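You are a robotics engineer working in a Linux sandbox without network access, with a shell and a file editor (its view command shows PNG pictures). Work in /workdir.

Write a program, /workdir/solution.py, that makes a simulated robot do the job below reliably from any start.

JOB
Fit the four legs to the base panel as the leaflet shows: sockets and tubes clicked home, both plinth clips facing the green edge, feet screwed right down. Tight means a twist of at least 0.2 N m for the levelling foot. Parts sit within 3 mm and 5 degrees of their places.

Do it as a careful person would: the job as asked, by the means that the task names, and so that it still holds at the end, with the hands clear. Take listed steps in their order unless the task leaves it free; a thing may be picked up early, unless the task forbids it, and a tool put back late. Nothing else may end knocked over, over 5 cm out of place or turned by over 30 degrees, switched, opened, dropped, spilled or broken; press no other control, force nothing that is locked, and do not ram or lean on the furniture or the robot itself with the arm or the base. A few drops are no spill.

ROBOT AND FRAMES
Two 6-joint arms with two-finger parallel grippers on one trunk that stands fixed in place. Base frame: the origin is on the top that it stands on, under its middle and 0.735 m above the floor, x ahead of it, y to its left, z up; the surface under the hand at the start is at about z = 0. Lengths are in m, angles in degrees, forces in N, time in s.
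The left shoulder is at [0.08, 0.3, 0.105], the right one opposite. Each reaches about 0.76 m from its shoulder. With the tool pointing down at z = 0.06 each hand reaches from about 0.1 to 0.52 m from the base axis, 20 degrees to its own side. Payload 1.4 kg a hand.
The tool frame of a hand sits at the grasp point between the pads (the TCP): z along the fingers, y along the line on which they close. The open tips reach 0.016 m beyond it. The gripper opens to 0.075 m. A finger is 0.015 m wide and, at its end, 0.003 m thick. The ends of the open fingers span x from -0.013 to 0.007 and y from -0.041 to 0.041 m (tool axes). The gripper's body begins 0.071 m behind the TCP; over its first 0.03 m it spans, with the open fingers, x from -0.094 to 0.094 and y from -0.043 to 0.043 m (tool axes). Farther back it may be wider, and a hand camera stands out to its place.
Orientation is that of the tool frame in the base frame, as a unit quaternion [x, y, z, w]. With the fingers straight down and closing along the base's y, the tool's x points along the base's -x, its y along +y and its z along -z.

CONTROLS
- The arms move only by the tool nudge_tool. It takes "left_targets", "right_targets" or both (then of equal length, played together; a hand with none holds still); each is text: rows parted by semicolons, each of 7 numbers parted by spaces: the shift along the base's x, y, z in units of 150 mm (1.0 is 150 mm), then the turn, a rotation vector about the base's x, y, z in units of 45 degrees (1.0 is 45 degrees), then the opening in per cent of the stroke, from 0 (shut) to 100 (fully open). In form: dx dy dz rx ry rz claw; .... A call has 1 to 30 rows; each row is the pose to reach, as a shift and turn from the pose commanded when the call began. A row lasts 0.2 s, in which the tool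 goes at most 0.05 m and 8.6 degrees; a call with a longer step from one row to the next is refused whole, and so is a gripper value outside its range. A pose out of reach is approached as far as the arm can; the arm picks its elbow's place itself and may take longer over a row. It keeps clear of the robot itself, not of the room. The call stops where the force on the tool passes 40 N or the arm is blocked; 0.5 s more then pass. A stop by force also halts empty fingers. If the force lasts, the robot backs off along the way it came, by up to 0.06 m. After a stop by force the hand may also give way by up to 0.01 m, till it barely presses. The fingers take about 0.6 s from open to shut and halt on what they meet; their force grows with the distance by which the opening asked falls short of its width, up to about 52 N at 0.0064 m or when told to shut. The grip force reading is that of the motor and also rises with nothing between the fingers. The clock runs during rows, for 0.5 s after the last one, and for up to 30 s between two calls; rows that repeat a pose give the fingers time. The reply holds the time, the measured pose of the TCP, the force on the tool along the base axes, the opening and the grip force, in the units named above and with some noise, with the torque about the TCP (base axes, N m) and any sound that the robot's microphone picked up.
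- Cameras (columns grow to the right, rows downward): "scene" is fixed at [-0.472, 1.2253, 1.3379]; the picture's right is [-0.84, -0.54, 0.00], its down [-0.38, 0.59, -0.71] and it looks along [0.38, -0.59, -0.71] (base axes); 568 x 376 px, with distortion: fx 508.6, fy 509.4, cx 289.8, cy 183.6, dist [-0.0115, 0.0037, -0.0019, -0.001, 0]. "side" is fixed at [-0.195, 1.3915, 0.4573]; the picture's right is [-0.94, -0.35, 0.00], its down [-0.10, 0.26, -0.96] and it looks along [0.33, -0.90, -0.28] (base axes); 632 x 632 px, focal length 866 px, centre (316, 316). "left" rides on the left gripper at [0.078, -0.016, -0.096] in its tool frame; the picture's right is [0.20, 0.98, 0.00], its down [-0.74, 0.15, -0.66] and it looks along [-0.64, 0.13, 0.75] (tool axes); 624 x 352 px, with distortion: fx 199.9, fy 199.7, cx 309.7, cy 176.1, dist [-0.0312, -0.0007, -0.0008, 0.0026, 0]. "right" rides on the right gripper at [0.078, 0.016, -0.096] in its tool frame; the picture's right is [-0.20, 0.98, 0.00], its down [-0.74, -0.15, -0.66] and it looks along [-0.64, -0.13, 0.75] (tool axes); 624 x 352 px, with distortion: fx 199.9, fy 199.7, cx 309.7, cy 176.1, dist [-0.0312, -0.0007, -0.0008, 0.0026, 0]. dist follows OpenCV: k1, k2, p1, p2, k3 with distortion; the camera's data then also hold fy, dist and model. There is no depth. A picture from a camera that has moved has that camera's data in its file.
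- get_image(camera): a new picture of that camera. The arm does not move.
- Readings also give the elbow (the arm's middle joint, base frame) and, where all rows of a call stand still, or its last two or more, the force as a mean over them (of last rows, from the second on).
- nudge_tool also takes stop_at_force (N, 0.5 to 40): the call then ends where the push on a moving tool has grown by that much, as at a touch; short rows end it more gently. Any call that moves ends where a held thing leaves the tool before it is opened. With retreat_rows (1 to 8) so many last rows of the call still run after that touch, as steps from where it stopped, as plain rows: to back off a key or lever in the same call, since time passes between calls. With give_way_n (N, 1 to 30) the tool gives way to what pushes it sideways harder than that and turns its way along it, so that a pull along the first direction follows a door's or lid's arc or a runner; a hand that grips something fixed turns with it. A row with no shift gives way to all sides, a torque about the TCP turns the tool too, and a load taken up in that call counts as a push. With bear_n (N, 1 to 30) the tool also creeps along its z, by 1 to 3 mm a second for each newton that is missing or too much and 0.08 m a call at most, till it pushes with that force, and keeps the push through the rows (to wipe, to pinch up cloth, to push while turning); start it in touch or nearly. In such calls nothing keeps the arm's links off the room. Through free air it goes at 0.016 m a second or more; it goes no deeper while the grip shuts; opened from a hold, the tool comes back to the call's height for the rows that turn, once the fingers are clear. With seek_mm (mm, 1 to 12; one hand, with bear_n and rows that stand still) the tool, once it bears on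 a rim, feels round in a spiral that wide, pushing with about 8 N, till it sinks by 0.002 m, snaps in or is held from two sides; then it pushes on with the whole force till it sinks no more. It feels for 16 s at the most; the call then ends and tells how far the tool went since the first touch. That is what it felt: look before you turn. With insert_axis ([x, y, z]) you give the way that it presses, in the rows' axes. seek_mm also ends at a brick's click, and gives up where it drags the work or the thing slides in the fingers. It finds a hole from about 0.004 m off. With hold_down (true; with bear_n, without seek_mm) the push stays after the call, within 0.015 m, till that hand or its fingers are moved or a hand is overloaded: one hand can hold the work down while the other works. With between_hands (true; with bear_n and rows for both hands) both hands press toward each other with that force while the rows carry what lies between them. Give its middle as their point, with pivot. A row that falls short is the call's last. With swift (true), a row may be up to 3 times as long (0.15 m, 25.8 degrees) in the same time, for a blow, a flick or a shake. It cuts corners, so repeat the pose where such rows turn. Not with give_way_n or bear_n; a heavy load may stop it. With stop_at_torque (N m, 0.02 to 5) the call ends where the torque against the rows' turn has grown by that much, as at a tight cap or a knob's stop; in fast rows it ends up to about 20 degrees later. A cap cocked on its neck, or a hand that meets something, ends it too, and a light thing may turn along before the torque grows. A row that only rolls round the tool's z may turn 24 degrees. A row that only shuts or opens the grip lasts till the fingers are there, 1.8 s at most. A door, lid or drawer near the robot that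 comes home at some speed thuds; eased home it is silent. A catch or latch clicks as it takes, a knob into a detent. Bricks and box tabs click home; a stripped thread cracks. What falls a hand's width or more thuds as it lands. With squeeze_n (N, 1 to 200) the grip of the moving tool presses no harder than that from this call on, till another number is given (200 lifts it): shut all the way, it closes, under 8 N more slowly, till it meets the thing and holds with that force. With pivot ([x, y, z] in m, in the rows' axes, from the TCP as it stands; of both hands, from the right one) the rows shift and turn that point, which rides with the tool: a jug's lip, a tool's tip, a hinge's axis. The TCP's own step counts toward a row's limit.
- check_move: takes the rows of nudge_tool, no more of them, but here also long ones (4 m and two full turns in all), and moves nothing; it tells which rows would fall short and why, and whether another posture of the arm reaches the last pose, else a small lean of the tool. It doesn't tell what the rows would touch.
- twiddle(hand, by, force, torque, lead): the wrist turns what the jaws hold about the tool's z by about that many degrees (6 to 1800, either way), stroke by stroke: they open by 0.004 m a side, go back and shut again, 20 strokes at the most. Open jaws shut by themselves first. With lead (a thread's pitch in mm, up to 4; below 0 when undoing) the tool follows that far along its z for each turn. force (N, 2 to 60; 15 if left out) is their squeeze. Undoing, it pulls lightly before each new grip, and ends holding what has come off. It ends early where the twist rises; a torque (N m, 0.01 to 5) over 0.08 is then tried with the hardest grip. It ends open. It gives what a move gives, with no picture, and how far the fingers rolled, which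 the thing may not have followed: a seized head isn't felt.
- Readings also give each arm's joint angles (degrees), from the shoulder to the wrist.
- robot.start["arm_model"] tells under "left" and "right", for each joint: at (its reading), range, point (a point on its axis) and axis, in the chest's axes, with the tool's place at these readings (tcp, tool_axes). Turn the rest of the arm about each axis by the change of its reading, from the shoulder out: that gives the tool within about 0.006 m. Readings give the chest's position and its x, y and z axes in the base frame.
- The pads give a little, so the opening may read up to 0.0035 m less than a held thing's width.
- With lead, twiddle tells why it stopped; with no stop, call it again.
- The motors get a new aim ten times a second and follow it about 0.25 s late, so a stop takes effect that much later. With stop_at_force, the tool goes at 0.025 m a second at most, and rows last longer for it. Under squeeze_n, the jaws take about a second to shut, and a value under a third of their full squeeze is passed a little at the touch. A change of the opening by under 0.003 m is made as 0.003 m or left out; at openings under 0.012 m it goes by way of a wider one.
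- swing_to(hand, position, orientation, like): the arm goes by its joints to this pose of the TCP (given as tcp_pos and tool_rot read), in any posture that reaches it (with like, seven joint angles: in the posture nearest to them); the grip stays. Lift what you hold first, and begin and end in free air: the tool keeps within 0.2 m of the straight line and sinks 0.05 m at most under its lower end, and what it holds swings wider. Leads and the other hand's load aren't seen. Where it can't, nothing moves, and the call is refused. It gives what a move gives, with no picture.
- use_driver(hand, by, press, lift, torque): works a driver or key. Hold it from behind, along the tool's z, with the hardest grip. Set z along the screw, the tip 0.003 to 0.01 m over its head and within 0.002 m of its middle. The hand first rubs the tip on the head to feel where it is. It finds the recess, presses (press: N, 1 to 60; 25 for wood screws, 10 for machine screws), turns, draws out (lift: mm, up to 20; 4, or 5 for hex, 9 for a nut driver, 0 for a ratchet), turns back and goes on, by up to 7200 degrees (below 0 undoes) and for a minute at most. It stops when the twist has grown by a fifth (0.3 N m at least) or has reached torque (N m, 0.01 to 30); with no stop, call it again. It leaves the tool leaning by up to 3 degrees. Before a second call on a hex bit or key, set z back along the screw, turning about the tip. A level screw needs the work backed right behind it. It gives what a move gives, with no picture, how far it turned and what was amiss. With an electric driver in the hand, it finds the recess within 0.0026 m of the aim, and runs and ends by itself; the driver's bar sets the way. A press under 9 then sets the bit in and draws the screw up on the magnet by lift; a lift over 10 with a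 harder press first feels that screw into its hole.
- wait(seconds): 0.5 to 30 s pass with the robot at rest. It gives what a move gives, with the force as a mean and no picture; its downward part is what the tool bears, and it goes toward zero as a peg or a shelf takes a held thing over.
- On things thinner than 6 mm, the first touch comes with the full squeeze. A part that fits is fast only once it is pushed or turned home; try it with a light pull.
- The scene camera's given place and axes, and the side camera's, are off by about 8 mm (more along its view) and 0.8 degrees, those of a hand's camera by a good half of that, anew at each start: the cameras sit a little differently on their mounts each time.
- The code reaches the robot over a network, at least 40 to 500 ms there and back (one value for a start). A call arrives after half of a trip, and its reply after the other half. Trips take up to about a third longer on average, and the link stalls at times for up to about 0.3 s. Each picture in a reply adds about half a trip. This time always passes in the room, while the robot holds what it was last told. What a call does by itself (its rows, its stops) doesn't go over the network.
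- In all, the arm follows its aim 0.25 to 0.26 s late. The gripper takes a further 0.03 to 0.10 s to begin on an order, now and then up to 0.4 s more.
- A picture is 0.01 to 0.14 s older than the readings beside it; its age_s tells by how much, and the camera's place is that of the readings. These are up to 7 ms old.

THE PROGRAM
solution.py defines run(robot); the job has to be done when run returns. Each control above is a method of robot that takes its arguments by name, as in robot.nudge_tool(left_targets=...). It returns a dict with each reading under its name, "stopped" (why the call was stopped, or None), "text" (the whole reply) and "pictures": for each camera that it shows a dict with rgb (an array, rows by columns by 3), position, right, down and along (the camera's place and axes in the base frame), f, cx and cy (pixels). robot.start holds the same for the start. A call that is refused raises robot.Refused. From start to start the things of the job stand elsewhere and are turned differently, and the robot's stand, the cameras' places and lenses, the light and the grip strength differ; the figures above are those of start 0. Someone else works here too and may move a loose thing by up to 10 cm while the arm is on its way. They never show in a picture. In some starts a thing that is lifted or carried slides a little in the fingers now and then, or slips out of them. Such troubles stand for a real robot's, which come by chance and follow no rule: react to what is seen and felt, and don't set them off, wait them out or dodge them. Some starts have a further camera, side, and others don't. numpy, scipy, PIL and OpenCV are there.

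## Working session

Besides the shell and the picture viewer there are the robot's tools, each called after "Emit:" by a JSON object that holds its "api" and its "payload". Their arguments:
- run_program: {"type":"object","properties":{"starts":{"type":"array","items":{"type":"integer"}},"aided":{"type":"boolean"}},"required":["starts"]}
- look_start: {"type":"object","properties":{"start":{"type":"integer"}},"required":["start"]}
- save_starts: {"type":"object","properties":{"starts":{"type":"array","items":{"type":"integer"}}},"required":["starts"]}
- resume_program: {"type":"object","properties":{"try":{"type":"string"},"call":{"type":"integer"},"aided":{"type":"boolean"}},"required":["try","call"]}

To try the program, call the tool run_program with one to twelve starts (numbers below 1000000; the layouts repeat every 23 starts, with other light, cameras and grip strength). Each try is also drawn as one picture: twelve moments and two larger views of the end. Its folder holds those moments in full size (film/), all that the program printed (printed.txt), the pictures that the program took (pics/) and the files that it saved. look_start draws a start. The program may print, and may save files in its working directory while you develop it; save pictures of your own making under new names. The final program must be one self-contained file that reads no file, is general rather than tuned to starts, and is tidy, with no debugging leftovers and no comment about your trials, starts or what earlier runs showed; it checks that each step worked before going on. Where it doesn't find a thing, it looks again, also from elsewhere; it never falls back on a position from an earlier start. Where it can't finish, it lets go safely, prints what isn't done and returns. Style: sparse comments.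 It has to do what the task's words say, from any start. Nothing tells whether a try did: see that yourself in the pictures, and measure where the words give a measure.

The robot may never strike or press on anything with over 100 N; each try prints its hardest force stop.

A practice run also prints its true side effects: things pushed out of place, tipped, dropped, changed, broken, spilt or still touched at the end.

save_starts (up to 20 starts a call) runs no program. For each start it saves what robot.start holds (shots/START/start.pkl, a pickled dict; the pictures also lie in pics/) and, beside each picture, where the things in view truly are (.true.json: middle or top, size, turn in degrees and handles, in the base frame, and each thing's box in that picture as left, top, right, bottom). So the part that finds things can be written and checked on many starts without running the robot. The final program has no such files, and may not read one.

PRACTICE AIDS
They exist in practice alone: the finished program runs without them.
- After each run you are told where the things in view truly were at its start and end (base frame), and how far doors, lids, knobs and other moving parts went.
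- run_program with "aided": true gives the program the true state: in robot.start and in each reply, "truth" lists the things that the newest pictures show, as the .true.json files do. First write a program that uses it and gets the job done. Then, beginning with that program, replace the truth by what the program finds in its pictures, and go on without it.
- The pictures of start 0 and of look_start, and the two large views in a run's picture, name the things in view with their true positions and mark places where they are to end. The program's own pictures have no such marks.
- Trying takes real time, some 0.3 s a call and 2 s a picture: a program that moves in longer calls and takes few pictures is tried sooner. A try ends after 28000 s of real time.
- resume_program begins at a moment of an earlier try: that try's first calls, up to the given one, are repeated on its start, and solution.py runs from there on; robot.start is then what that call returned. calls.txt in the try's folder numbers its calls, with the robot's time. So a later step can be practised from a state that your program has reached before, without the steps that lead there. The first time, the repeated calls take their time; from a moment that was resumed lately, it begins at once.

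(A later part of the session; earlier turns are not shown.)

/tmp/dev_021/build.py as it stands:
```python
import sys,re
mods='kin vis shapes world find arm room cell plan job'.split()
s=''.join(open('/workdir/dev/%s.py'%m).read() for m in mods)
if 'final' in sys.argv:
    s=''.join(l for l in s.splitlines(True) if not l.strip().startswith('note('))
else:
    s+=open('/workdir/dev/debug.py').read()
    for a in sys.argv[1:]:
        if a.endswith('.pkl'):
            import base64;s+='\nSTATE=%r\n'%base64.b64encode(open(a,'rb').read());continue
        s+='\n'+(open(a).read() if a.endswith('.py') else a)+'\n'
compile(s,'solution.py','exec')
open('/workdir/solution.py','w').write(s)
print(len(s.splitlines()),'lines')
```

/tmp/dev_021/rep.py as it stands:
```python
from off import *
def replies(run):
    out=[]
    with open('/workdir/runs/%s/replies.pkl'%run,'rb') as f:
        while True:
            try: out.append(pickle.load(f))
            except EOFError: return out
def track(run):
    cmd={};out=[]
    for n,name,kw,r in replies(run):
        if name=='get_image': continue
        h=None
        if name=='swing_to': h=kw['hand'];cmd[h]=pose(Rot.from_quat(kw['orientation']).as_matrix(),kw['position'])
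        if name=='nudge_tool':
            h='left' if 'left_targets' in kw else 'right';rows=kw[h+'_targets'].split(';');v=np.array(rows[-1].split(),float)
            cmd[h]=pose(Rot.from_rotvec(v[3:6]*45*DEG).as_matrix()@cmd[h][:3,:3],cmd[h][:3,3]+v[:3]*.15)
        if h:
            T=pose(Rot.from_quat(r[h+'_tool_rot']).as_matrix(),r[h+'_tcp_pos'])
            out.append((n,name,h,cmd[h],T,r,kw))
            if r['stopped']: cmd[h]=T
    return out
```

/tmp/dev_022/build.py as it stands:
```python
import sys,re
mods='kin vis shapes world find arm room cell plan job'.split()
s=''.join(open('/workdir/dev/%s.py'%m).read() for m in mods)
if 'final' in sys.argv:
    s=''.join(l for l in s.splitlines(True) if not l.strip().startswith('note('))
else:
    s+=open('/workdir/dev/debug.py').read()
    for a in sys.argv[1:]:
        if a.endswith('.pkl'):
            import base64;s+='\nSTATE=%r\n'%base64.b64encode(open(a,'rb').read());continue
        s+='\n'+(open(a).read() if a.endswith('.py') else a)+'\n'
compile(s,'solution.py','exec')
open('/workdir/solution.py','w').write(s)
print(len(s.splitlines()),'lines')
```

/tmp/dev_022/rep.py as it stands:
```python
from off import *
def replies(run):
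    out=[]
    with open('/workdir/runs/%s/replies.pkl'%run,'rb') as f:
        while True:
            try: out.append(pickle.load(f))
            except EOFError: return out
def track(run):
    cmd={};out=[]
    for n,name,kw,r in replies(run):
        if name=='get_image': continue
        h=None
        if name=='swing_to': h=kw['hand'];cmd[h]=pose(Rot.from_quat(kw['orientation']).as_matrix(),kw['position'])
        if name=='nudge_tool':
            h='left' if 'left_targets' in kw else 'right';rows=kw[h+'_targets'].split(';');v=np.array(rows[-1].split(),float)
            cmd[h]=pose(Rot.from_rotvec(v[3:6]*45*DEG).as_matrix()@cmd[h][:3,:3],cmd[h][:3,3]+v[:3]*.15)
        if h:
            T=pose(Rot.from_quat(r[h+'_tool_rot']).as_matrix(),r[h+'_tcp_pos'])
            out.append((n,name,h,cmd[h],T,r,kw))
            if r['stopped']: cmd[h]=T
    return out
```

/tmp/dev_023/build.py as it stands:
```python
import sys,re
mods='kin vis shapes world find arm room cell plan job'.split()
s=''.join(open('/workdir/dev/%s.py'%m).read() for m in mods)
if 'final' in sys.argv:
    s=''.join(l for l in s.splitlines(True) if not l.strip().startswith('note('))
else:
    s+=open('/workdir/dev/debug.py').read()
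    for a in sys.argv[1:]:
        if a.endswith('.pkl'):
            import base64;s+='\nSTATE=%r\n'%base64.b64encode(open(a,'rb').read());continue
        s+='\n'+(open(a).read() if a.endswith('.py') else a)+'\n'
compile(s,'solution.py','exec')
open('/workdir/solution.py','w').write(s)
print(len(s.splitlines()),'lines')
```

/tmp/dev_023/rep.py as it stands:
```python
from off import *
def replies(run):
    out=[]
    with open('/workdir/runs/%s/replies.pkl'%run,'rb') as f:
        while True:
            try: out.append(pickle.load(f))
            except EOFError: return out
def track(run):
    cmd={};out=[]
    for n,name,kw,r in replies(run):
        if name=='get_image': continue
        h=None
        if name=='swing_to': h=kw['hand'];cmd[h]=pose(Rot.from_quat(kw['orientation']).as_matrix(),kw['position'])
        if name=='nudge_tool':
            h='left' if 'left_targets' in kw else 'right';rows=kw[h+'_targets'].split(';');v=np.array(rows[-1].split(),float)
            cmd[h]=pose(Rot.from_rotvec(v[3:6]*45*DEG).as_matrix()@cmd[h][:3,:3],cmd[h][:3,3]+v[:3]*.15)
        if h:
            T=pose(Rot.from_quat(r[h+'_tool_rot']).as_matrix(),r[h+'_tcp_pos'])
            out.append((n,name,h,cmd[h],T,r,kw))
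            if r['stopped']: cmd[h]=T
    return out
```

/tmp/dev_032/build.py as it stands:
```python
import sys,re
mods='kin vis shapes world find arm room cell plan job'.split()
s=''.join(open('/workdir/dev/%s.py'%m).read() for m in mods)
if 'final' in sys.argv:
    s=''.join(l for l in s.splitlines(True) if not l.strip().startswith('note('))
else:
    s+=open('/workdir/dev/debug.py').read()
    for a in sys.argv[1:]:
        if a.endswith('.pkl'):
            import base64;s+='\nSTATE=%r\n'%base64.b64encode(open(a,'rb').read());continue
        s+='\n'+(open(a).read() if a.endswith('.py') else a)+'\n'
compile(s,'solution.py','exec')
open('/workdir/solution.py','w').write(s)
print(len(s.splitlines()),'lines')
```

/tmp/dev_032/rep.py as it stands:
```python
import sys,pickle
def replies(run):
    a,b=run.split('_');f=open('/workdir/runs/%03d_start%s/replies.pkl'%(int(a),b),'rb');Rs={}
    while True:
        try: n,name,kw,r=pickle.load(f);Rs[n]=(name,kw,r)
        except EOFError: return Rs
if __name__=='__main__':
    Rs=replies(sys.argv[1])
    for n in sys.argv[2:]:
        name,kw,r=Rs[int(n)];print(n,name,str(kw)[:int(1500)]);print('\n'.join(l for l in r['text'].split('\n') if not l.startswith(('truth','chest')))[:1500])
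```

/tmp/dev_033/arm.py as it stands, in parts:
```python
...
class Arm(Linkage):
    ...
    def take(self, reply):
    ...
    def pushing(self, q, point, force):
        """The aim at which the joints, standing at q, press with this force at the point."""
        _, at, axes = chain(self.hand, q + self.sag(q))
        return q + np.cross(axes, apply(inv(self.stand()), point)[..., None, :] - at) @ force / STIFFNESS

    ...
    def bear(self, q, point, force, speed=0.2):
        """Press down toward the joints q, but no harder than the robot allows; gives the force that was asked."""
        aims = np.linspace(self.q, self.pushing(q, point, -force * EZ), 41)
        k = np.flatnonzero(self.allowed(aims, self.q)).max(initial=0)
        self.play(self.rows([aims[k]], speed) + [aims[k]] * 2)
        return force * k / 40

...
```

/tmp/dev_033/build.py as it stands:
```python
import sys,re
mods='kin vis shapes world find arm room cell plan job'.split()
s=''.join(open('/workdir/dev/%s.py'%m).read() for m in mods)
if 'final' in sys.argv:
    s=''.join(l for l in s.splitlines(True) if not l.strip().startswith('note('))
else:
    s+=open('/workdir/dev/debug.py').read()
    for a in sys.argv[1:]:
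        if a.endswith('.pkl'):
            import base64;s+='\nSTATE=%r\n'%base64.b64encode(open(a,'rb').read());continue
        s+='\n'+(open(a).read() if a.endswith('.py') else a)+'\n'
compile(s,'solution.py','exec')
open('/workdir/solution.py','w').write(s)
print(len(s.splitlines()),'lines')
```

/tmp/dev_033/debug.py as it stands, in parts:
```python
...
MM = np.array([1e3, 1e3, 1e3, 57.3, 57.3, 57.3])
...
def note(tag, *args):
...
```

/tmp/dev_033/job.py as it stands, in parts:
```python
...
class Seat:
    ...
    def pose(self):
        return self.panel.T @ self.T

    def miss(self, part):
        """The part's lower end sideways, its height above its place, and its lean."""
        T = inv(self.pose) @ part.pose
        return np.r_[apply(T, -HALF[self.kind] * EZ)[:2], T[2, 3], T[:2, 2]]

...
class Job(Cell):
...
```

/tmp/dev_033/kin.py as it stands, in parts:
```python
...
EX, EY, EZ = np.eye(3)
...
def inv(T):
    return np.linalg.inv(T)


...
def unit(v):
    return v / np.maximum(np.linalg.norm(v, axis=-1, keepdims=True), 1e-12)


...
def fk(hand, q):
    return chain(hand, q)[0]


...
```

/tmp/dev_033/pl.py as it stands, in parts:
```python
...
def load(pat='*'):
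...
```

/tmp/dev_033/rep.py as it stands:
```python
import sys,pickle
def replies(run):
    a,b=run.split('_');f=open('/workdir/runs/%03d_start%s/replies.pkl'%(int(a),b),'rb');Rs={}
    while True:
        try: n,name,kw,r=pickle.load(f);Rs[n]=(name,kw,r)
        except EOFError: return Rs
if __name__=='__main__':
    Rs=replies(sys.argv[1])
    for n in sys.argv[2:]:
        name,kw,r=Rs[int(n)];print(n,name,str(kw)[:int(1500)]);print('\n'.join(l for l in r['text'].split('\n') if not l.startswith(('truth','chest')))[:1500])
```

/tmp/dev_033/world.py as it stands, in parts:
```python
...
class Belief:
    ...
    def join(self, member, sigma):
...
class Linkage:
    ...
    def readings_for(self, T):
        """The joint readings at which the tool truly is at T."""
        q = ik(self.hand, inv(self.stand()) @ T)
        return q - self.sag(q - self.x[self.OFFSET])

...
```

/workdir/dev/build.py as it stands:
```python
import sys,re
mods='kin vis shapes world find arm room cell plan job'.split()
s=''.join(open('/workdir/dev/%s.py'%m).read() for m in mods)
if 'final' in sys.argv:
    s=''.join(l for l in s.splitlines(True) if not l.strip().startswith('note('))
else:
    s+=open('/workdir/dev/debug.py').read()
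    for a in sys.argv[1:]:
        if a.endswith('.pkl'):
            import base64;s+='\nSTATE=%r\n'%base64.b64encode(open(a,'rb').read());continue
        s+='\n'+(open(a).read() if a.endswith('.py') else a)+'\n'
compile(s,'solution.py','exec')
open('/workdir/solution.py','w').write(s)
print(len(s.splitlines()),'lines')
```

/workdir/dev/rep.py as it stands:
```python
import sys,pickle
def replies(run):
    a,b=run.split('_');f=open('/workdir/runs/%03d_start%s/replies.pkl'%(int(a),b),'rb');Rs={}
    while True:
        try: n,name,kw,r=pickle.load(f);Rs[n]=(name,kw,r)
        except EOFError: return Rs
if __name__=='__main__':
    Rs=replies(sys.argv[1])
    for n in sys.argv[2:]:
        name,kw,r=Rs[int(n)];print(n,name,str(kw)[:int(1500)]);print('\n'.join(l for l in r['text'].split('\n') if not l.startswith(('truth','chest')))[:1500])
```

```bash
cd /workdir/runs; python3 - <<'E'
import pickle,numpy as np
np.set_printoptions(linewidth=220,suppress=True,precision=3)
for run in ('007_start3','007_start13'):
    L=pickle.load(open(run+'/log.pkl','rb'))
    print(run,len(L))
    for e in L:
        r=e.get('r',{})
        h=e.get('hand') or e.get('h')
        if e['kind'] in('band',): continue
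        if not r: print(e['kind'],list(e.keys()));continue
        if h:
            print(e['kind'],h,r.get('time'),np.array(r[h+'_tcp_pos']),np.array(r[h+'_force']),(e.get('cmd')[:3,3] if e.get('cmd') is not None else ''),r.get('stopped'))
        else: print(e['kind'],list(e.keys()))
    break
E
```

```text
007_start3 244
start ['kind', 'r']
swing left 1.0 [0.197 0.525 0.136] [ 0.2 -1.  -0.8] [0.195 0.522 0.14 ] None
swing right 2.1 [ 0.399 -0.295  0.138] [-1.6  0.  -0.8] [ 0.397 -0.295  0.14 ] None
nudge left 5.3 [0.33  0.118 0.133] [-1.7  1.5 -0.5] [0.33 0.12 0.13] None
nudge left 6.8 [0.325 0.12  0.059] [-0.4 -0.9  0.2] [0.33 0.12 0.05] None
wait left 8.1 [0.329 0.117 0.058] [-0.2 -0.5  0.6] [0.33 0.12 0.05] None
pic left 8.1 [0.329 0.117 0.058] [-0.2 -0.5  0.6] [0.33 0.12 0.05] None
nudge left 10.2 [0.33  0.116 0.048] [ 0.4 -0.4  0.4] [0.33 0.12 0.04] None
pic left 10.2 [0.33  0.116 0.048] [ 0.4 -0.4  0.4] [0.33 0.12 0.04] None
nudge left 12.4 [0.33  0.116 0.041] [-0.5 -0.4  1.7] [0.33  0.12  0.032] None
pic left 12.4 [0.33  0.116 0.041] [-0.5 -0.4  1.7] [0.33  0.12  0.032] None
nudge left 14.6 [0.33  0.117 0.035] [ 0.  -0.9  5.7] [0.33  0.12  0.024] None
pic left 14.6 [0.33  0.117 0.035] [ 0.  -0.9  5.7] [0.33  0.12  0.024] None
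nudge left 16.7 [0.33  0.117 0.034] [ 0.5 -1.8  9.8] [0.33  0.12  0.016] None
pic left 16.7 [0.33  0.117 0.034] [ 0.5 -1.8  9.8] [0.33  0.12  0.016] None
nudge left 18.9 [0.33  0.117 0.034] [ 0.8 -2.1 14.2] [0.33  0.12  0.008] None
pic left 18.9 [0.33  0.117 0.034] [ 0.8 -2.1 14.2] [0.33  0.12  0.008] None
nudge left 21.1 [0.33  0.117 0.033] [ 0.4 -0.9 18.8] [0.33 0.12 0.  ] None
pic left 21.1 [0.33  0.117 0.033] [ 0.4 -0.9 18.8] [0.33 0.12 0.  ] None
nudge left 23.2 [0.329 0.117 0.033] [ 0.3 -1.3 22.5] [ 0.33   0.12  -0.008] None
pic left 23.2 [0.329 0.117 0.033] [ 0.3 -1.3 22.5] [ 0.33   0.12  -0.008] None
nudge left 25.4 [0.328 0.117 0.032] [ 0.4 -1.7 26.2] [ 0.33   0.12  -0.016] None
pic left 25.4 [0.328 0.117 0.032] [ 0.4 -1.7 26.2] [ 0.33   0.12  -0.016] None
nudge left 27.6 [0.328 0.117 0.03 ] [ 0.5 -2.1 30.1] [ 0.33   0.12  -0.024] None
pic left 27.6 [0.328 0.117 0.03 ] [ 0.5 -2.1 30.1] [ 0.33   0.12  -0.024] None
nudge left 29.7 [0.327 0.118 0.027] [-0.8 -0.8 32.4] [ 0.33   0.12  -0.032] None
pic left 29.7 [0.327 0.118 0.027] [-0.8 -0.8 32.4] [ 0.33   0.12  -0.032] None
nudge left 31.8 [0.327 0.117 0.026] [-1.2 -0.8 36.8] [ 0.33  0.12 -0.04] None
pic left 31.8 [0.327 0.117 0.026] [-1.2 -0.8 36.8] [ 0.33  0.12 -0.04] None
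nudge left 35.6 [0.327 0.119 0.055] [-0.2  0.  -0.7] [0.33 0.12 0.06] None
wait left 36.9 [0.327 0.119 0.055] [-0.6 -0.1 -0.3] [0.33 0.12 0.06] None
nudge left 39.6 [0.329 0.117 0.035] [-1.4  0.1  1.4] [0.33 0.12 0.  ] stopped in row 5 (left hand): the force on the tool changed by as much as was asked; the commanded pose now lies on the row's line, as far along as the tool got
sof left 39.6 [0.329 0.117 0.035] [-1.4  0.1  1.4] [0.33 0.12 0.  ] stopped in row 5 (left hand): the force on the tool changed by as much as was asked; the commanded pose now lies on the row's line, as far along as the tool got
wait left 41.0 [0.329 0.118 0.035] [-1.   0.5 -0.3] [0.33 0.12 0.  ] None
wait left 42.3 [0.329 0.118 0.035] [-1.1  0.5 -0.4] [0.33 0.12 0.  ] None
nudge left 43.8 [0.326 0.119 0.048] [-0.7  0.5 -1.2] [0.329 0.118 0.055] None
wait left 45.1 [0.326 0.119 0.048] [-0.4  0.9 -1.2] [0.329 0.118 0.055] None
swing left 46.1 [0.329 0.118 0.045] [ 0.3 -1.4  1. ] [0.33  0.12  0.042] None
wait left 47.5 [0.329 0.118 0.044] [ 0.  -0.9  0.1] [0.33  0.12  0.042] None
nudge left 51.5 [0.329 0.118 0.033] [ 0.1 -1.2 21.2] [0.33  0.12  0.042] None
bear left 51.5 [0.329 0.118 0.033] [ 0.1 -1.2 21.2] [0.33  0.12  0.042] None
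pic left 51.5 [0.329 0.118 0.033] [ 0.1 -1.2 21.2] [0.33  0.12  0.042] None
wait left 53.4 [0.329 0.118 0.033] [-0.3 -0.7 20.5] [0.33  0.12  0.042] None
wait left 54.8 [0.329 0.118 0.033] [ 1.  -1.3 20.8] [0.33  0.12  0.042] None
nudge left 56.2 [0.329 0.118 0.035] [-1.5  1.3  1.7] [0.329 0.118 0.063] None
wait left 57.6 [0.329 0.118 0.035] [-2.2  1.2  2. ] [0.329 0.118 0.063] None
swing left 58.9 [0.337 0.113 0.123] [ 0.3 -0.5 -0.4] [0.33 0.12 0.13] None
wait left 60.2 [0.33  0.119 0.125] [ 0.1  0.1 -0.8] [0.33 0.12 0.13] None
nudge left 61.9 [0.413 0.102 0.122] [ 2.3 -0.8  0.5] [0.42 0.1  0.13] None
nudge left 63.1 [0.412 0.102 0.054] [ 0.  -0.5  0.2] [0.42 0.1  0.05] None
wait left 64.5 [0.419 0.098 0.057] [-0.2 -0.1  1.1] [0.42 0.1  0.05] None
pic left 64.5 [0.419 0.098 0.057] [-0.2 -0.1  1.1] [0.42 0.1  0.05] None
nudge left 66.6 [0.421 0.097 0.049] [-0.1  0.4  0.8] [0.42 0.1  0.04] None
pic left 66.6 [0.421 0.097 0.049] [-0.1  0.4  0.8] [0.42 0.1  0.04] None
nudge left 68.7 [0.421 0.098 0.042] [0.1 1.  1.3] [0.42  0.1   0.032] None
pic left 68.7 [0.421 0.098 0.042] [0.1 1.  1.3] [0.42  0.1   0.032] None
nudge left 70.9 [0.42  0.098 0.04 ] [-1.6  0.8  7.8] [0.42  0.1   0.024] None
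pic left 70.9 [0.42  0.098 0.04 ] [-1.6  0.8  7.8] [0.42  0.1   0.024] None
nudge left 73.1 [0.42  0.098 0.039] [-3.   0.2 12.5] [0.42  0.1   0.016] None
pic left 73.1 [0.42  0.098 0.039] [-3.   0.2 12.5] [0.42  0.1   0.016] None
nudge left 75.2 [0.421 0.097 0.039] [-5.3  3.  14.7] [0.42  0.1   0.008] None
pic left 75.2 [0.421 0.097 0.039] [-5.3  3.  14.7] [0.42  0.1   0.008] None
nudge left 77.3 [0.424 0.095 0.038] [-6.1  2.2 18. ] [0.42 0.1  0.  ] None
pic left 77.3 [0.424 0.095 0.038] [-6.1  2.2 18. ] [0.42 0.1  0.  ] None
nudge left 79.5 [0.429 0.092 0.038] [-7.3  3.9 18.8] [ 0.42   0.1   -0.008] None
pic left 79.5 [0.429 0.092 0.038] [-7.3  3.9 18.8] [ 0.42   0.1   -0.008] None
nudge left 81.7 [0.435 0.089 0.038] [-8.7  4.6 21.2] [ 0.42   0.1   -0.016] None
pic left 81.7 [0.435 0.089 0.038] [-8.7  4.6 21.2] [ 0.42   0.1   -0.016] None
nudge left 84.0 [0.444 0.084 0.037] [-8.1  4.2 22.1] [ 0.42   0.1   -0.024] None
pic left 84.0 [0.444 0.084 0.037] [-8.1  4.2 22.1] [ 0.42   0.1   -0.024] None
nudge left 86.1 [0.451 0.08  0.036] [-9.4  4.7 23. ] [ 0.42   0.1   -0.032] None
pic left 86.1 [0.451 0.08  0.036] [-9.4  4.7 23. ] [ 0.42   0.1   -0.032] None
nudge left 88.2 [0.458 0.076 0.033] [-8.   4.5 23.6] [ 0.42  0.1  -0.04] None
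pic left 88.2 [0.458 0.076 0.033] [-8.   4.5 23.6] [ 0.42  0.1  -0.04] None
nudge left 90.4 [0.465 0.072 0.032] [-9.5  5.1 23.7] [ 0.42   0.1   -0.048] None
pic left 90.4 [0.465 0.072 0.032] [-9.5  5.1 23.7] [ 0.42   0.1   -0.048] None
nudge left 93.0 [0.495 0.056 0.042] [0.5 0.1 1.2] [ 0.42   0.1   -0.056] stopped in row 4 (left hand): the arm was blocked (hand on something outside); the commanded pose is now the measured one
pic left 93.0 [0.495 0.056 0.042] [0.5 0.1 1.2] [ 0.42   0.1   -0.056] stopped in row 4 (left hand): the arm was blocked (hand on something outside); the commanded pose is now the measured one
nudge left 97.2 [0.491 0.059 0.136] [ 0.9 -0.5 -1. ] [0.42 0.1  0.06] None
wait left 98.5 [0.491 0.059 0.136] [ 0.2  0.  -0.9] [0.42 0.1  0.06] None
nudge left 101.7 [0.491 0.059 0.1  ] [0.5 1.  1.1] [0.42 0.1  0.  ] None
sof left 101.7 [0.491 0.059 0.1  ] [0.5 1.  1.1] [0.42 0.1  0.  ] None
wait left 103.1 [0.492 0.058 0.102] [ 0.  -0.5  1.7] [0.42 0.1  0.  ] None
wait left 104.5 [0.492 0.058 0.101] [-0.1 -0.5  1.8] [0.42 0.1  0.  ] None
nudge left 105.9 [0.489 0.06  0.101] [-0.9  0.4 -1.2] [0.492 0.058 0.121] None
wait left 107.2 [0.489 0.06  0.101] [ 0.   0.3 -1.1] [0.492 0.058 0.121] None
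swing left 108.4 [0.431 0.092 0.053] [-1.5  1.2  0.2] [0.42  0.1   0.042] None
wait left 109.7 [0.425 0.096 0.05 ] [-0.7  0.8  1. ] [0.42  0.1   0.042] None
nudge left 113.8 [0.438 0.088 0.038] [-7.2  4.4 17.6] [0.42  0.1   0.042] None
bear left 113.8 [0.438 0.088 0.038] [-7.2  4.4 17.6] [0.42  0.1   0.042] None
pic left 113.8 [0.438 0.088 0.038] [-7.2  4.4 17.6] [0.42  0.1   0.042] None
wait left 115.6 [0.439 0.087 0.038] [-8.2  4.8 17. ] [0.42  0.1   0.042] None
wait left 116.9 [0.44  0.087 0.038] [-7.7  3.6 16.3] [0.42  0.1   0.042] None
nudge left 118.4 [0.441 0.087 0.04 ] [-2.4  1.3  2.2] [0.44  0.087 0.068] None
wait left 119.7 [0.441 0.087 0.04 ] [-3.8  1.3  2.2] [0.44  0.087 0.068] None
swing left 120.9 [0.431 0.092 0.136] [0.3 0.9 1.9] [0.42 0.1  0.13] None
wait left 122.3 [0.422 0.098 0.132] [-0.8  0.5 -0.8] [0.42 0.1  0.13] None
nudge left 123.3 [0.422 0.098 0.132] [0.3 0.1 0.1] [0.419 0.102 0.126] None
nudge left 124.4 [0.421 0.099 0.132] [-0.2 -0.9  1. ] [0.418 0.104 0.123] None
nudge left 125.4 [0.42  0.101 0.131] [-0.5  0.5  0.5] [0.417 0.106 0.12 ] None
nudge left 126.5 [0.42  0.105 0.129] [-0.1 -0.8  0.6] [0.415 0.108 0.116] None
nudge left 127.5 [0.418 0.106 0.124] [-0.6 -0.9  0.2] [0.414 0.11  0.113] None
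nudge left 128.6 [0.417 0.108 0.121] [ 0.4 -0.4  0.4] [0.413 0.112 0.11 ] None
nudge left 129.6 [0.416 0.11  0.117] [-0.2 -0.5  0. ] [0.412 0.114 0.106] None
nudge left 130.7 [0.415 0.112 0.114] [-0.2 -0.2  0.2] [0.41  0.116 0.103] None
nudge left 131.7 [0.415 0.113 0.113] [0.8 0.1 0.6] [0.412 0.114 0.106] None
nudge left 132.8 [0.415 0.112 0.114] [-1.   0.5 -0.9] [0.413 0.112 0.11 ] None
nudge left 133.8 [0.414 0.111 0.114] [ 0.6  0.1 -0.2] [0.414 0.11  0.113] None
nudge left 134.9 [0.414 0.11  0.114] [-1.   1.  -1.1] [0.415 0.108 0.116] None
nudge left 135.9 [0.414 0.111 0.114] [ 0.6  0.3 -0.7] [0.417 0.106 0.12 ] None
nudge left 137.0 [0.413 0.108 0.115] [-0.5  0.7 -0.8] [0.418 0.104 0.123] None
nudge left 138.1 [0.414 0.106 0.117] [-0.4 -0.2 -0.8] [0.419 0.102 0.126] None
nudge left 139.2 [0.415 0.104 0.118] [-0.8  0.  -0.4] [0.42 0.1  0.13] None
nudge left 140.2 [0.417 0.103 0.12 ] [ 1.4 -0.1 -1.1] [0.421 0.098 0.134] None
nudge left 141.4 [0.418 0.1   0.122] [ 0.4  1.2 -0.6] [0.422 0.096 0.137] None
nudge left 142.5 [0.419 0.099 0.125] [ 0.3 -0.2 -0.8] [0.423 0.094 0.141] None
nudge left 143.5 [0.418 0.097 0.128] [ 0.8 -0.4 -0.7] [0.424 0.092 0.144] None
nudge left 144.5 [0.42  0.095 0.132] [ 0.5 -0.5 -1.3] [0.425 0.09  0.148] None
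nudge left 145.6 [0.42  0.092 0.134] [ 0.4  0.4 -0.9] [0.426 0.088 0.152] None
nudge left 146.6 [0.422 0.09  0.14 ] [ 0.6  0.3 -0.7] [0.426 0.086 0.156] None
nudge left 147.7 [0.423 0.089 0.142] [ 0.2  0.8 -1.3] [0.427 0.084 0.159] None
nudge left 151.1 [0.226 0.441 0.201] [0.3 0.1 0.7] [0.221 0.435 0.198] None
nudge right 154.0 [0.435 0.062 0.139] [-0.4  0.9  0.7] [0.44 0.06 0.13] None
nudge right 155.4 [0.433 0.06  0.055] [-0.7 -0.1  0.4] [0.44 0.06 0.05] None
wait right 156.7 [0.438 0.064 0.059] [0.1 0.  0.5] [0.44 0.06 0.05] None
pic right 156.7 [0.438 0.064 0.059] [0.1 0.  0.5] [0.44 0.06 0.05] None
nudge right 158.9 [0.439 0.064 0.052] [-0.4 -1.2  2. ] [0.44 0.06 0.04] None
pic right 158.9 [0.439 0.064 0.052] [-0.4 -1.2  2. ] [0.44 0.06 0.04] None
nudge right 161.0 [0.439 0.065 0.043] [0.1 1.4 0.5] [0.44  0.06  0.032] None
pic right 161.0 [0.439 0.065 0.043] [0.1 1.4 0.5] [0.44  0.06  0.032] None
nudge right 163.2 [0.439 0.065 0.036] [-0.5  1.4  0.8] [0.44  0.06  0.024] None
pic right 163.2 [0.439 0.065 0.036] [-0.5  1.4  0.8] [0.44  0.06  0.024] None
nudge right 165.3 [0.44  0.066 0.031] [-0.2  0.2  2.2] [0.44  0.06  0.016] None
pic right 165.3 [0.44  0.066 0.031] [-0.2  0.2  2.2] [0.44  0.06  0.016] None
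nudge right 167.5 [0.443 0.068 0.03 ] [-0.9 -0.1  3.4] [0.44  0.06  0.008] None
pic right 167.5 [0.443 0.068 0.03 ] [-0.9 -0.1  3.4] [0.44  0.06  0.008] None
nudge right 169.6 [0.449 0.074 0.03 ] [0.4 0.3 3.5] [0.44 0.06 0.  ] None
pic right 169.6 [0.449 0.074 0.03 ] [0.4 0.3 3.5] [0.44 0.06 0.  ] None
nudge right 171.8 [0.454 0.078 0.029] [-0.6  0.4  4.6] [ 0.44   0.06  -0.008] None
pic right 171.8 [0.454 0.078 0.029] [-0.6  0.4  4.6] [ 0.44   0.06  -0.008] None
nudge right 174.0 [0.458 0.082 0.029] [-1.   0.1  5.1] [ 0.44   0.06  -0.016] None
pic right 174.0 [0.458 0.082 0.029] [-1.   0.1  5.1] [ 0.44   0.06  -0.016] None
nudge right 176.1 [0.461 0.085 0.028] [0.6 0.6 5.6] [ 0.44   0.06  -0.024] None
pic right 176.1 [0.461 0.085 0.028] [0.6 0.6 5.6] [ 0.44   0.06  -0.024] None
nudge right 178.2 [0.463 0.086 0.028] [-0.2  0.9 11. ] [ 0.44   0.06  -0.032] None
pic right 178.2 [0.463 0.086 0.028] [-0.2  0.9 11. ] [ 0.44   0.06  -0.032] None
nudge right 180.5 [0.463 0.086 0.027] [-3.1 -2.  16.3] [ 0.44  0.06 -0.04] None
pic right 180.5 [0.463 0.086 0.027] [-3.1 -2.  16.3] [ 0.44  0.06 -0.04] None
nudge right 182.6 [0.463 0.086 0.027] [-4.4 -3.  17.9] [ 0.44   0.06  -0.048] None
pic right 182.6 [0.463 0.086 0.027] [-4.4 -3.  17.9] [ 0.44   0.06  -0.048] None
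nudge right 184.8 [0.463 0.087 0.026] [-5.1 -3.2 23.2] [ 0.44   0.06  -0.056] None
pic right 184.8 [0.463 0.087 0.026] [-5.1 -3.2 23.2] [ 0.44   0.06  -0.056] None
nudge right 188.9 [0.436 0.06  0.04 ] [ 0.2 -0.6 -1.6] [0.44 0.06 0.06] None
wait right 190.3 [0.436 0.06  0.04 ] [ 1.2 -0.8 -2. ] [0.44 0.06 0.06] None
nudge right 193.5 [0.443 0.067 0.032] [-0.4  0.5  0. ] [0.44 0.06 0.  ] stopped in row 6 (right hand): the force on the tool changed by as much as was asked; the commanded pose now lies on the row's line, as far along as the tool got
sof right 193.5 [0.443 0.067 0.032] [-0.4  0.5  0. ] [0.44 0.06 0.  ] stopped in row 6 (right hand): the force on the tool changed by as much as was asked; the commanded pose now lies on the row's line, as far along as the tool got
wait right 194.8 [0.443 0.067 0.032] [-0.2  1.4 -0.1] [0.44 0.06 0.  ] None
wait right 196.2 [0.443 0.067 0.032] [ 0.  -0.3  0.3] [0.44 0.06 0.  ] None
nudge right 197.8 [0.439 0.062 0.033] [-0.2  0.4 -1.3] [0.443 0.067 0.052] None
wait right 199.1 [0.438 0.062 0.033] [-0.2 -0.4 -0.9] [0.443 0.067 0.052] None
swing right 200.2 [0.437 0.06  0.033] [-1.5 -0.9  0.1] [0.44  0.06  0.042] None
wait right 201.5 [0.436 0.059 0.033] [-0.9 -0.5 -1.4] [0.44  0.06  0.042] None
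nudge right 205.6 [0.489 0.112 0.029] [-0.9 -2.9  5.7] [0.44  0.06  0.042] None
bear right 205.6 [0.489 0.112 0.029] [-0.9 -2.9  5.7] [0.44  0.06  0.042] None
pic right 205.6 [0.489 0.112 0.029] [-0.9 -2.9  5.7] [0.44  0.06  0.042] None
wait right 207.4 [0.49  0.113 0.029] [-2.5 -0.6  4.8] [0.44  0.06  0.042] None
wait right 208.8 [0.49  0.113 0.029] [-2.4 -1.3  4.5] [0.44  0.06  0.042] None
nudge right 210.2 [0.485 0.107 0.031] [-0.4 -0.6  2.4] [0.49  0.113 0.059] None
wait right 211.6 [0.484 0.107 0.031] [-0.8 -0.2  3.2] [0.49  0.113 0.059] None
swing right 212.8 [0.447 0.069 0.14 ] [-0.6  0.1  1.2] [0.44 0.06 0.13] None
wait right 214.1 [0.441 0.063 0.136] [-0.3 -0.8  0. ] [0.44 0.06 0.13] None
nudge right 215.2 [0.44  0.063 0.135] [ 1.1 -0.1  0.7] [0.438 0.06  0.126] None
nudge right 216.2 [0.439 0.063 0.134] [-0.3  0.9  0.3] [0.435 0.06  0.121] None
nudge right 217.3 [0.437 0.061 0.132] [-0.5 -1.2 -0.3] [0.433 0.06  0.117] None
nudge right 218.3 [0.435 0.063 0.131] [-0.4 -0.7  0.7] [0.43  0.06  0.113] None
nudge right 219.4 [0.432 0.063 0.124] [-0.6 -0.4  1.3] [0.427 0.06  0.109] None
nudge right 220.4 [0.43  0.062 0.119] [-0.6  0.  -0.3] [0.425 0.06  0.105] None
nudge right 221.5 [0.428 0.061 0.115] [-0.1  0.3  1.5] [0.422 0.06  0.1  ] None
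nudge right 222.5 [0.424 0.061 0.111] [-0.1 -0.4 -0.1] [0.42  0.059 0.096] None
nudge right 223.6 [0.425 0.061 0.111] [-0.7 -0.6  0.9] [0.422 0.06  0.1  ] None
nudge right 224.6 [0.425 0.061 0.111] [ 0.  -0.8  0.1] [0.425 0.06  0.105] None
nudge right 225.7 [0.426 0.06  0.111] [ 0.5  0.1 -0.3] [0.427 0.06  0.109] None
nudge right 226.7 [0.427 0.059 0.111] [-0.8 -0.4 -0.2] [0.43  0.06  0.113] None
nudge right 227.8 [0.427 0.059 0.112] [-1.6 -1.6 -1.6] [0.433 0.06  0.117] None
nudge right 228.8 [0.429 0.058 0.112] [-0.1  0.3  0. ] [0.435 0.06  0.121] None
nudge right 229.9 [0.432 0.056 0.112] [-0.8  0.4 -0.9] [0.438 0.06  0.126] None
nudge right 230.9 [0.434 0.056 0.114] [-0.9 -0.2 -1.4] [0.44 0.06 0.13] None
nudge right 232.0 [0.436 0.057 0.117] [-1.6 -0.5 -1.9] [0.442 0.06  0.134] None
nudge right 233.1 [0.44  0.057 0.12 ] [-1.  -0.1 -1.2] [0.445 0.06  0.139] None
nudge right 234.1 [0.441 0.058 0.122] [-0.9  0.8 -1.3] [0.447 0.06  0.143] None
nudge right 235.2 [0.445 0.057 0.127] [ 0.   0.7 -0.3] [0.45  0.059 0.148] None
nudge right 236.2 [0.447 0.056 0.13 ] [-0.1  1.4 -0.1] [0.452 0.059 0.152] None
nudge right 237.2 [0.449 0.056 0.133] [ 2.  -0.4 -0.6] [0.454 0.059 0.157] None
nudge right 238.3 [0.452 0.057 0.137] [ 0.   0.8 -1.6] [0.456 0.058 0.161] None
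nudge right 239.3 [0.454 0.056 0.143] [ 0.3  0.9 -0.9] [0.459 0.058 0.166] None
nudge right 243.8 [ 0.225 -0.44   0.201] [ 1.  -0.3  1.3] [ 0.221 -0.435  0.198] None
```

```bash
cd /workdir/runs; grep -h "blocked\|passed\|force on the tool" */notes.txt | sed 's/^[0-9]* #[0-9]* //' | cut -c1-220 | sed 's/row [0-9]*/row N/' | sort | uniq -c | sort -rn | head -20; grep -l "blocked" */notes.txt | head -30
```

```text
     13 TROUBLE the right arm: stopped in row N (right hand): the arm was blocked; the commanded pose is now the measured one
     11 said ['stopped in row N (right hand): the arm was blocked; the commanded pose is now the measured one']
      4 said ['stopped in row N (left hand): the force on the tool passed its limit at 40 N (the readings are from after the stop); the commanded pose is now the measured one']
      4 TROUBLE the right arm stopped in row N (right hand): the arm was blocked; the commanded pose is now the measured one
      4 TROUBLE the left arm stopped in row N (left hand): the force on the tool passed its limit at 40 N (the readings are from after the stop); the commanded pose is now the measured one
      3 said ['stops so far: 1', 'stopped in row N (right hand): the arm was blocked; the commanded pose is now the measured one']
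      2 said ['stops so far: 2', 'stopped in row N (right hand): the arm was blocked; the commanded pose is now the measured one']
      2 TROUBLE the left arm: stopped in row N (left hand): the arm was blocked; the commanded pose is now the measured one
      1 spin stopped the right arm: stopped in row N (right hand): the arm was blocked; the commanded pose is now the measured one
      1 said ['the left forearm leant on something, up to 22 N', 'hardest press of base, trunk or arm so far: 31 N', 'stopped in row N (left hand): the arm was blocked (forearm on something outside); the commanded pose is now th
      1 said ['stops so far: 5', 'stopped in row N (right hand): the arm was blocked; the commanded pose is now the measured one']
      1 said ['stops so far: 4', 'stopped in row N (right hand): the arm was blocked; the commanded pose is now the measured one']
      1 said ['stops so far: 3', 'stopped in row N (right hand): the arm was blocked; the commanded pose is now the measured one']
      1 said ['stops so far: 1', 'stopped in row N (left hand): the arm was blocked; the commanded pose is now the measured one']
      1 said ['stopped in row N (left hand): the arm was blocked (hand on something outside); the commanded pose is now the measured one']
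      1 said ['heard: snap', 'stopped in row N (right hand): the force on the tool passed its limit at 40 N (the readings are from after the stop); the commanded pose is now the measured one']
      1 said ['heard: snap', 'stopped in row N (left hand): the arm was blocked; the commanded pose is now the measured one']
      1 TROUBLE the right arm stopped in row N (right hand): the force on the tool passed its limit at 40 N (the readings are from after the stop); the commanded pose is now the measured one
      1 TROUBLE the left arm stopped in row N (left hand): the arm was blocked (hand on something outside); the commanded pose is now the measured one
      1 TROUBLE the left arm stopped in row N (left hand): the arm was blocked (forearm on something outside); the commanded pose is now the measured one
012_start12/notes.txt
012_start3/notes.txt
012_start5/notes.txt
012_start7/notes.txt
013_start5/notes.txt
013_start7/notes.txt
017_start7/notes.txt
019_start7/notes.txt
021_start0/notes.txt
021_start10/notes.txt
022_start6/notes.txt
023_start1/notes.txt
023_start21/notes.txt
024_start49/notes.txt
029_start115/notes.txt
029_start121/notes.txt
```

```bash
cd /workdir/dev; cat > hook_press.py <<'E'
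_press = Job.press_home
def press_home(self, arm, seat, turn):
    if not (seat.kind == 'tube' and seat.hole == 2):
        return _press(self, arm, seat, turn)
    self.turn_ = turn
    note('checkpoint', self)
    _press(self, arm, seat, turn)
    print('grasp', arm.hand, arm.grasp.tilt, 'snap' in arm.heard)
    raise RuntimeError('stop')
Job.press_home = press_home
Job.wind_up = lambda self: None
E
python3 build.py hook_press.py
```

```text
2249 lines
```

Emit:
{"api": "run_program", "payload": {"starts": [137]}}

```text
start 137: the program ran to its end; ended at 557 s after 311 calls; force stops 0; side effects: lg tube4 is still touched; picture: runs/034_start137/film.png
truly, at the start (base frame, m): plinth clip middle [0.525, 0.4, 0.009], turned -89.0 degrees; plinth clip middle [0.558, -0.257, 0.009], turned -39.0 degrees; leg socket middle [0.144, 0.332, 0.022], turned -81.0 degrees; leg tube middle [0.265, 0.397, 0.017], turned -56.0 degrees; levelling foot middle [0.469, 0.308, 0.021], turned 101.0 degrees; leg socket middle [0.114, 0.015, 0.022], turned -99.0 degrees; leg tube middle [0.187, -0.241, 0.017], turned -114.0 degrees; levelling foot middle [0.408, -0.239, 0.021], turned -113.0 degrees; leg socket middle [0.274, 0.255, 0.028], turned -112.0 degrees; leg tube middle [0.394, 0.374, 0.017], turned 171.0 degrees; levelling foot middle [0.177, 0.457, 0.021], turned 157.0 degrees; leg socket middle [0.438, -0.133, 0.022], turned -87.0 degrees; leg tube middle [0.287, -0.291, 0.017], turned -127.0 degrees; levelling foot middle [0.462, -0.346, 0.021], turned -53.0 degrees; socket block middle [0.231, 0.272, 0.009], turned -112.0 degrees; socket block middle [0.336, -0.142, 0.009], turned -87.0 degrees
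truly, at the end (base frame, m): plinth clip middle [0.525, 0.4, 0.009], turned -89.0 degrees; plinth clip middle [0.558, -0.257, 0.009], turned -39.0 degrees; leg socket middle [0.275, 0.15, 0.028], turned -84.0 degrees; leg tube middle [0.265, 0.397, 0.017], turned -56.0 degrees; levelling foot middle [0.469, 0.308, 0.021], turned 101.0 degrees; leg socket middle [0.455, 0.15, 0.028], turned -68.0 degrees; leg tube middle [0.187, -0.241, 0.017], turned -114.0 degrees; levelling foot middle [0.408, -0.239, 0.021], turned -113.0 degrees; leg socket middle [0.275, -0.02, 0.028], turned -148.0 degrees; leg tube middle [0.394, 0.374, 0.017], turned 171.0 degrees; levelling foot middle [0.177, 0.457, 0.021], turned 157.0 degrees; leg socket middle [0.455, -0.02, 0.028], turned 13.0 degrees; leg tube middle [0.456, -0.021, 0.078], turned 141.0 degrees; levelling foot middle [0.462, -0.346, 0.021], turned -53.0 degrees; base panel middle [0.365, 0.065, 0.009], turned -90.0 degrees; socket block middle [0.336, -0.142, 0.009], turned -87.0 degrees
Setback: the right arm fell short
grasp right -45 False
Stopped: stop
Not done: the back right tube, the back left tube, the front right tube, the front left tube, the front right clip, the front left clip, the front right foot, the front left foot, the back right foot, the back left foot
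```

```bash
cd /workdir/runs/034_start137; ls state*; grep -n "push\|checkpoint\|TROUBLE\|said\|hover\|sunk\|tried" notes.txt | tail -22; cd /workdir/dev; python3 rep.py 34_137 309 310 | cut -c1-900
```

```text
state0062.pkl
state0112.pkl
state0156.pkl
state0192.pkl
state0262.pkl
state0306.pkl
179:322 #186 said ['heard: snap']
180:322 #186 push 22 [0.816 -0.933 -0.914 0.219 0.337] [-0.3 -0.2 20.5] 0.0418
184:331 #192 checkpoint 
191:368 #201 TROUBLE the right arm fell short
232:453 #249 hover [-1.8 1.4 17.4 0.4 -0.4]
233:456 #251 sunk [0.0 -0.5 9.7 -1.1 0.7] [-0.3 0.2 1.9]
234:458 #252 tried [-0.5 0.1 4.8 0.1 0.2] [1.7 -0.4 10.3]
235:460 #253 push 3 [-0.4 0.2 4.9 0.1 0.2] [1.8 -0.3 7.8] 0.0418
236:462 #254 push 12 [-0.6 -0.1 4.2 0.2 0.3] [0.4 -0.4 14.7] 0.0418
237:463 #255 push 17 [-0.7 -0.2 2.4 0.3 0.3] [1.0 -0.2 18.0] 0.0418
238:465 #256 push 22 [-0.7 -0.1 1.2 0.3 0.3] [-0.3 -0.4 21.3] 0.0418
239:466 #257 said ['heard: snap']
240:466 #257 push 27 [-0.5 -0.2 -1.1 0.2 0.3] [-0.1 -0.1 25.3] 0.0418
244:473 #262 checkpoint 
284:539 #303 hover [0.2 -0.1 32.4 0.8 0.2]
285:543 #305 sunk [0.5 0.7 25.3 0.4 -0.6] [-0.32 -0.89 0.89]
286:545 #306 tried [-0.8 0.6 16.2 0.6 -0.6] [1.3 1.4 0.4]
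287:545 #306 checkpoint 
288:547 #307 push 3 [0.7 -1.1 1.4 -0.0 0.6] [1.6 -0.1 0.7] 0.0326
289:550 #308 push 12 [2.4 -1.3 -2.3 -0.8 0.6] [-0.0 -0.9 10.7] 0.0326
290:552 #309 push 17 [3.1 -1.4 -3.4 -1.0 0.6] [0.3 -0.0 16.7] 0.0326
291:554 #310 push 21.45 [3.9 -0.8 -4.9 -1.3 0.5] [-0.1 -0.7 20.1] 0.0326
309 nudge_tool {'right_targets': '-0.02192 -0.00535 -0.04193 -0.00137 0.03011 -0.00043 0.00000; -0.04448 -0.01110 -0.08328 -0.00275 0.06021 -0.00120 0.00000; -0.06767 -0.01724 -0.12403 -0.00412 0.09029 -0.00232 0.00000; -0.09148 -0.02376 -0.16417 -0.00549 0.12037 -0.00379 0.00000; -0.09148 -0.02376 -0.16417 -0.00549 0.12037 -0.00379 0.00000; -0.09148 -0.02376 -0.16417 -0.00549 0.12037 -0.00379 0.00000'}
time: 551.6
left_tcp_pos: [0.0412, 0.5047, 0.1937]
left_tool_rot: [0.733, -0.669, -0.089, -0.083]
left_force: [0.7, -0.1, 0.8]
left_mean force: [0.17, 0.33, -0.06]
left_torque: [-0.01, 0.01, -0.02]
left_finger_gap: 0.0629
left_grip_force: 0.2
left_joint angles: [-95.4, -15.3, 0.0, 101.1, 80.2, 89.8, -0.2]
left_elbow: [0.0651, 0.25, 0.36]
right_tcp_pos: [0.4515, -0.0131, 0.0767]
right_tool_rot: [0.91, -0.207, 0.346, 0.099]
right_force: [-0.2, 1.4, 17.4]
right_mean force: [0.26, -0.01, 16.73]
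right_torque: [-0.06, -0.06, 0.01]
right_finger_gap: 0.0326
right_grip_force: 54.0
right_joint angles: [53.3, 39.7, 0.0, 78.8, 54.4, 131.6, -103.8]
right_elbow: [0.173, -0.1489, 0.3079]
right joints allow a turn about the tool's z of: [230.0, -10.0]
310 nudge_tool {'right_targets': '-0.02918 -0.00821 -0.04697 -0.00156 0.03587 -0.00225 0.00000; -0.05920 -0.01692 -0.09302 -0.00315 0.07171 -0.00499 0.00000; -0.09001 -0.02611 -0.13811 -0.00474 0.10751 -0.00823 0.00000; -0.09001 -0.02611 -0.13811 -0.00474 0.10751 -0.00823 0.00000; -0.09001 -0.02611 -0.13811 -0.00474 0.10751 -0.00823 0.00000'}
time: 553.5
left_tcp_pos: [0.0412, 0.5047, 0.1938]
left_tool_rot: [0.733, -0.669, -0.089, -0.083]
left_force: [-0.2, 0.0, 0.5]
left_mean force: [-0.04, 0.03, -0.21]
left_torque: [0.03, 0.01, 0.05]
left_finger_gap: 0.0629
left_grip_force: 0.2
left_joint angles: [-95.4, -15.3, 0.0, 101.1, 80.2, 89.8, -0.2]
left_elbow: [0.0651, 0.25, 0.36]
right_tcp_pos: [0.4509, -0.0135, 0.0752]
right_tool_rot: [0.91, -0.206, 0.344, 0.101]
right_force: [-0.1, 0.2, 20.2]
right_mean force: [-0.12, -0.68, 20.07]
right_torque: [-0.06, -0.1, 0.01]
right_finger_gap: 0.0326
right_grip_force: 54.2
right_joint angles: [53.3, 39.8, 0.0, 78.9, 54.5, 131.5, -103.8]
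right_elbow: [0.173, -0.148, 0.308]
right joints allow a turn about the tool's z of: [230.0, -10.0]
```

```bash
cd /workdir/dev; cat > hook_b.py <<'E'
def _work(self):
    seat = self.seat
    arm = next(a for a in self.arms if a.held)
    part, turn = arm.held, self.turn_
    q = arm.readings_for(seat.pose @ turn @ inv(part.T))
    point = seat.pose[:3, 3]
    for force in (3, 12, 17, 27):
        given = arm.bear(q, point, force)
        note('push', given, seat.miss(part) * MM[:5], arm.force, arm.width)
    a, b = fk(arm.hand, arm.pushing(q, point, -given * EZ)), fk(arm.hand, arm.pushing(q, point, -(given + 12) * EZ))
    axis = unit(b[:3, 3] - a[:3, 3])
    print('axis', axis, np.linalg.norm(b[:3, 3] - a[:3, 3]))
    for n in (8, 20, 25, 30):
        r = arm.robot.nudge_tool(**{arm.hand + '_targets': '; '.join(['0 0 0 0 0 0 0'] * 12)}, bear_n=n, insert_axis=axis.tolist())
        arm.take(r)
        print(n, [l for l in r['text'].split('\n') if not l.startswith((arm.other.hand, 'chest', arm.hand + '_tool', arm.hand + '_elb', arm.hand + '_joint', arm.hand + '_grip'))], seat.miss(part) * MM[:5])
        if r['stopped']:
            break
    raise RuntimeError('stop')
Job.work = _work
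Job.wind_up = lambda self: None
E
python3 build.py ../runs/034_start137/state0306.pkl hook_b.py
```

```text
2261 lines
```

Emit:
{"api": "resume_program", "payload": {"try": "034_start137", "call": 306}}

```text
start 137: the program ran to its end; ended at 567 s after 8 calls; force stops 0; side effects: lg tube4 is still touched; picture: runs/035_start137/film.png
truly, at the start (base frame, m): plinth clip middle [0.525, 0.4, 0.009], turned -89.0 degrees; plinth clip middle [0.558, -0.257, 0.009], turned -39.0 degrees; leg socket middle [0.144, 0.332, 0.022], turned -81.0 degrees; leg tube middle [0.265, 0.397, 0.017], turned -56.0 degrees; levelling foot middle [0.469, 0.308, 0.021], turned 101.0 degrees; leg socket middle [0.114, 0.015, 0.022], turned -99.0 degrees; leg tube middle [0.187, -0.241, 0.017], turned -114.0 degrees; levelling foot middle [0.408, -0.239, 0.021], turned -113.0 degrees; leg socket middle [0.274, 0.255, 0.028], turned -112.0 degrees; leg tube middle [0.394, 0.374, 0.017], turned 171.0 degrees; levelling foot middle [0.177, 0.457, 0.021], turned 157.0 degrees; leg socket middle [0.438, -0.133, 0.022], turned -87.0 degrees; leg tube middle [0.287, -0.291, 0.017], turned -127.0 degrees; levelling foot middle [0.462, -0.346, 0.021], turned -53.0 degrees; socket block middle [0.231, 0.272, 0.009], turned -112.0 degrees; socket block middle [0.336, -0.142, 0.009], turned -87.0 degrees
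truly, at the end (base frame, m): plinth clip middle [0.525, 0.4, 0.009], turned -89.0 degrees; plinth clip middle [0.558, -0.257, 0.009], turned -39.0 degrees; leg socket middle [0.275, 0.15, 0.028], turned -84.0 degrees; leg tube middle [0.265, 0.397, 0.017], turned -56.0 degrees; levelling foot middle [0.469, 0.308, 0.021], turned 101.0 degrees; leg socket middle [0.455, 0.15, 0.028], turned -68.0 degrees; leg tube middle [0.187, -0.241, 0.017], turned -114.0 degrees; levelling foot middle [0.408, -0.239, 0.021], turned -113.0 degrees; leg socket middle [0.275, -0.02, 0.028], turned -148.0 degrees; leg tube middle [0.394, 0.374, 0.017], turned 171.0 degrees; levelling foot middle [0.177, 0.457, 0.021], turned 157.0 degrees; leg socket middle [0.454, -0.021, 0.029], turned 14.0 degrees; leg tube middle [0.45, -0.022, 0.078], turned 143.0 degrees; levelling foot middle [0.462, -0.346, 0.021], turned -53.0 degrees; base panel middle [0.365, 0.065, 0.009], turned -90.0 degrees; socket block middle [0.336, -0.142, 0.009], turned -87.0 degrees
axis [-0.63  -0.206 -0.749] 0.0652275370998664
8 ['time: 557.0', 'right_tcp_pos: [0.454, -0.014, 0.0759]', 'right_force: [-2.5, -2.4, 14.9]', 'right_mean force: [-1.98, -1.58, 16.71]', 'right_torque: [0.05, -0.72, 0.13]', 'right_finger_gap: 0.0326', "right joints allow a turn about the tool's z of: [230.0, -10.0]"] [ 2.647  0.776 -4.314 -3.115 -0.598]
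20 ['time: 560.3', 'right_tcp_pos: [0.4496, -0.014, 0.0733]', 'right_force: [0.9, 0.7, 22.7]', 'right_mean force: [-0.32, 0.46, 20.67]', 'right_torque: [-0.06, -0.01, -0.04]', 'right_finger_gap: 0.0326', "right joints allow a turn about the tool's z of: [230.0, -10.0]"] [ 4.558  0.23  -7.267 -1.488  1.188]
25 ['time: 563.6', 'right_tcp_pos: [0.4464, -0.0137, 0.0702]', 'right_force: [5.0, 1.8, 26.2]', 'right_mean force: [2.06, 0.85, 25.33]', 'right_torque: [-0.45, 0.7, -0.15]', 'right_finger_gap: 0.0326', "right joints allow a turn about the tool's z of: [230.0, -10.0]", 'heard: snap'] [  4.444   1.028 -10.145   1.663   0.386]
30 ['time: 566.9', 'right_tcp_pos: [0.4427, -0.0138, 0.0668]', 'right_force: [5.3, 1.7, 30.3]', 'right_mean force: [5.18, 0.82, 29.51]', 'right_torque: [-0.46, 0.79, 0.0]', 'right_finger_gap: 0.0326', "right joints allow a turn about the tool's z of: [230.0, -10.0]"] [  4.185   1.578 -13.324   5.711  -0.061]
Stopped: stop
Not done: the back right tube, the back left tube, the front right tube, the front left tube, the front right clip, the front left clip, the front right foot, the front left foot, the back right foot, the back left foot
```

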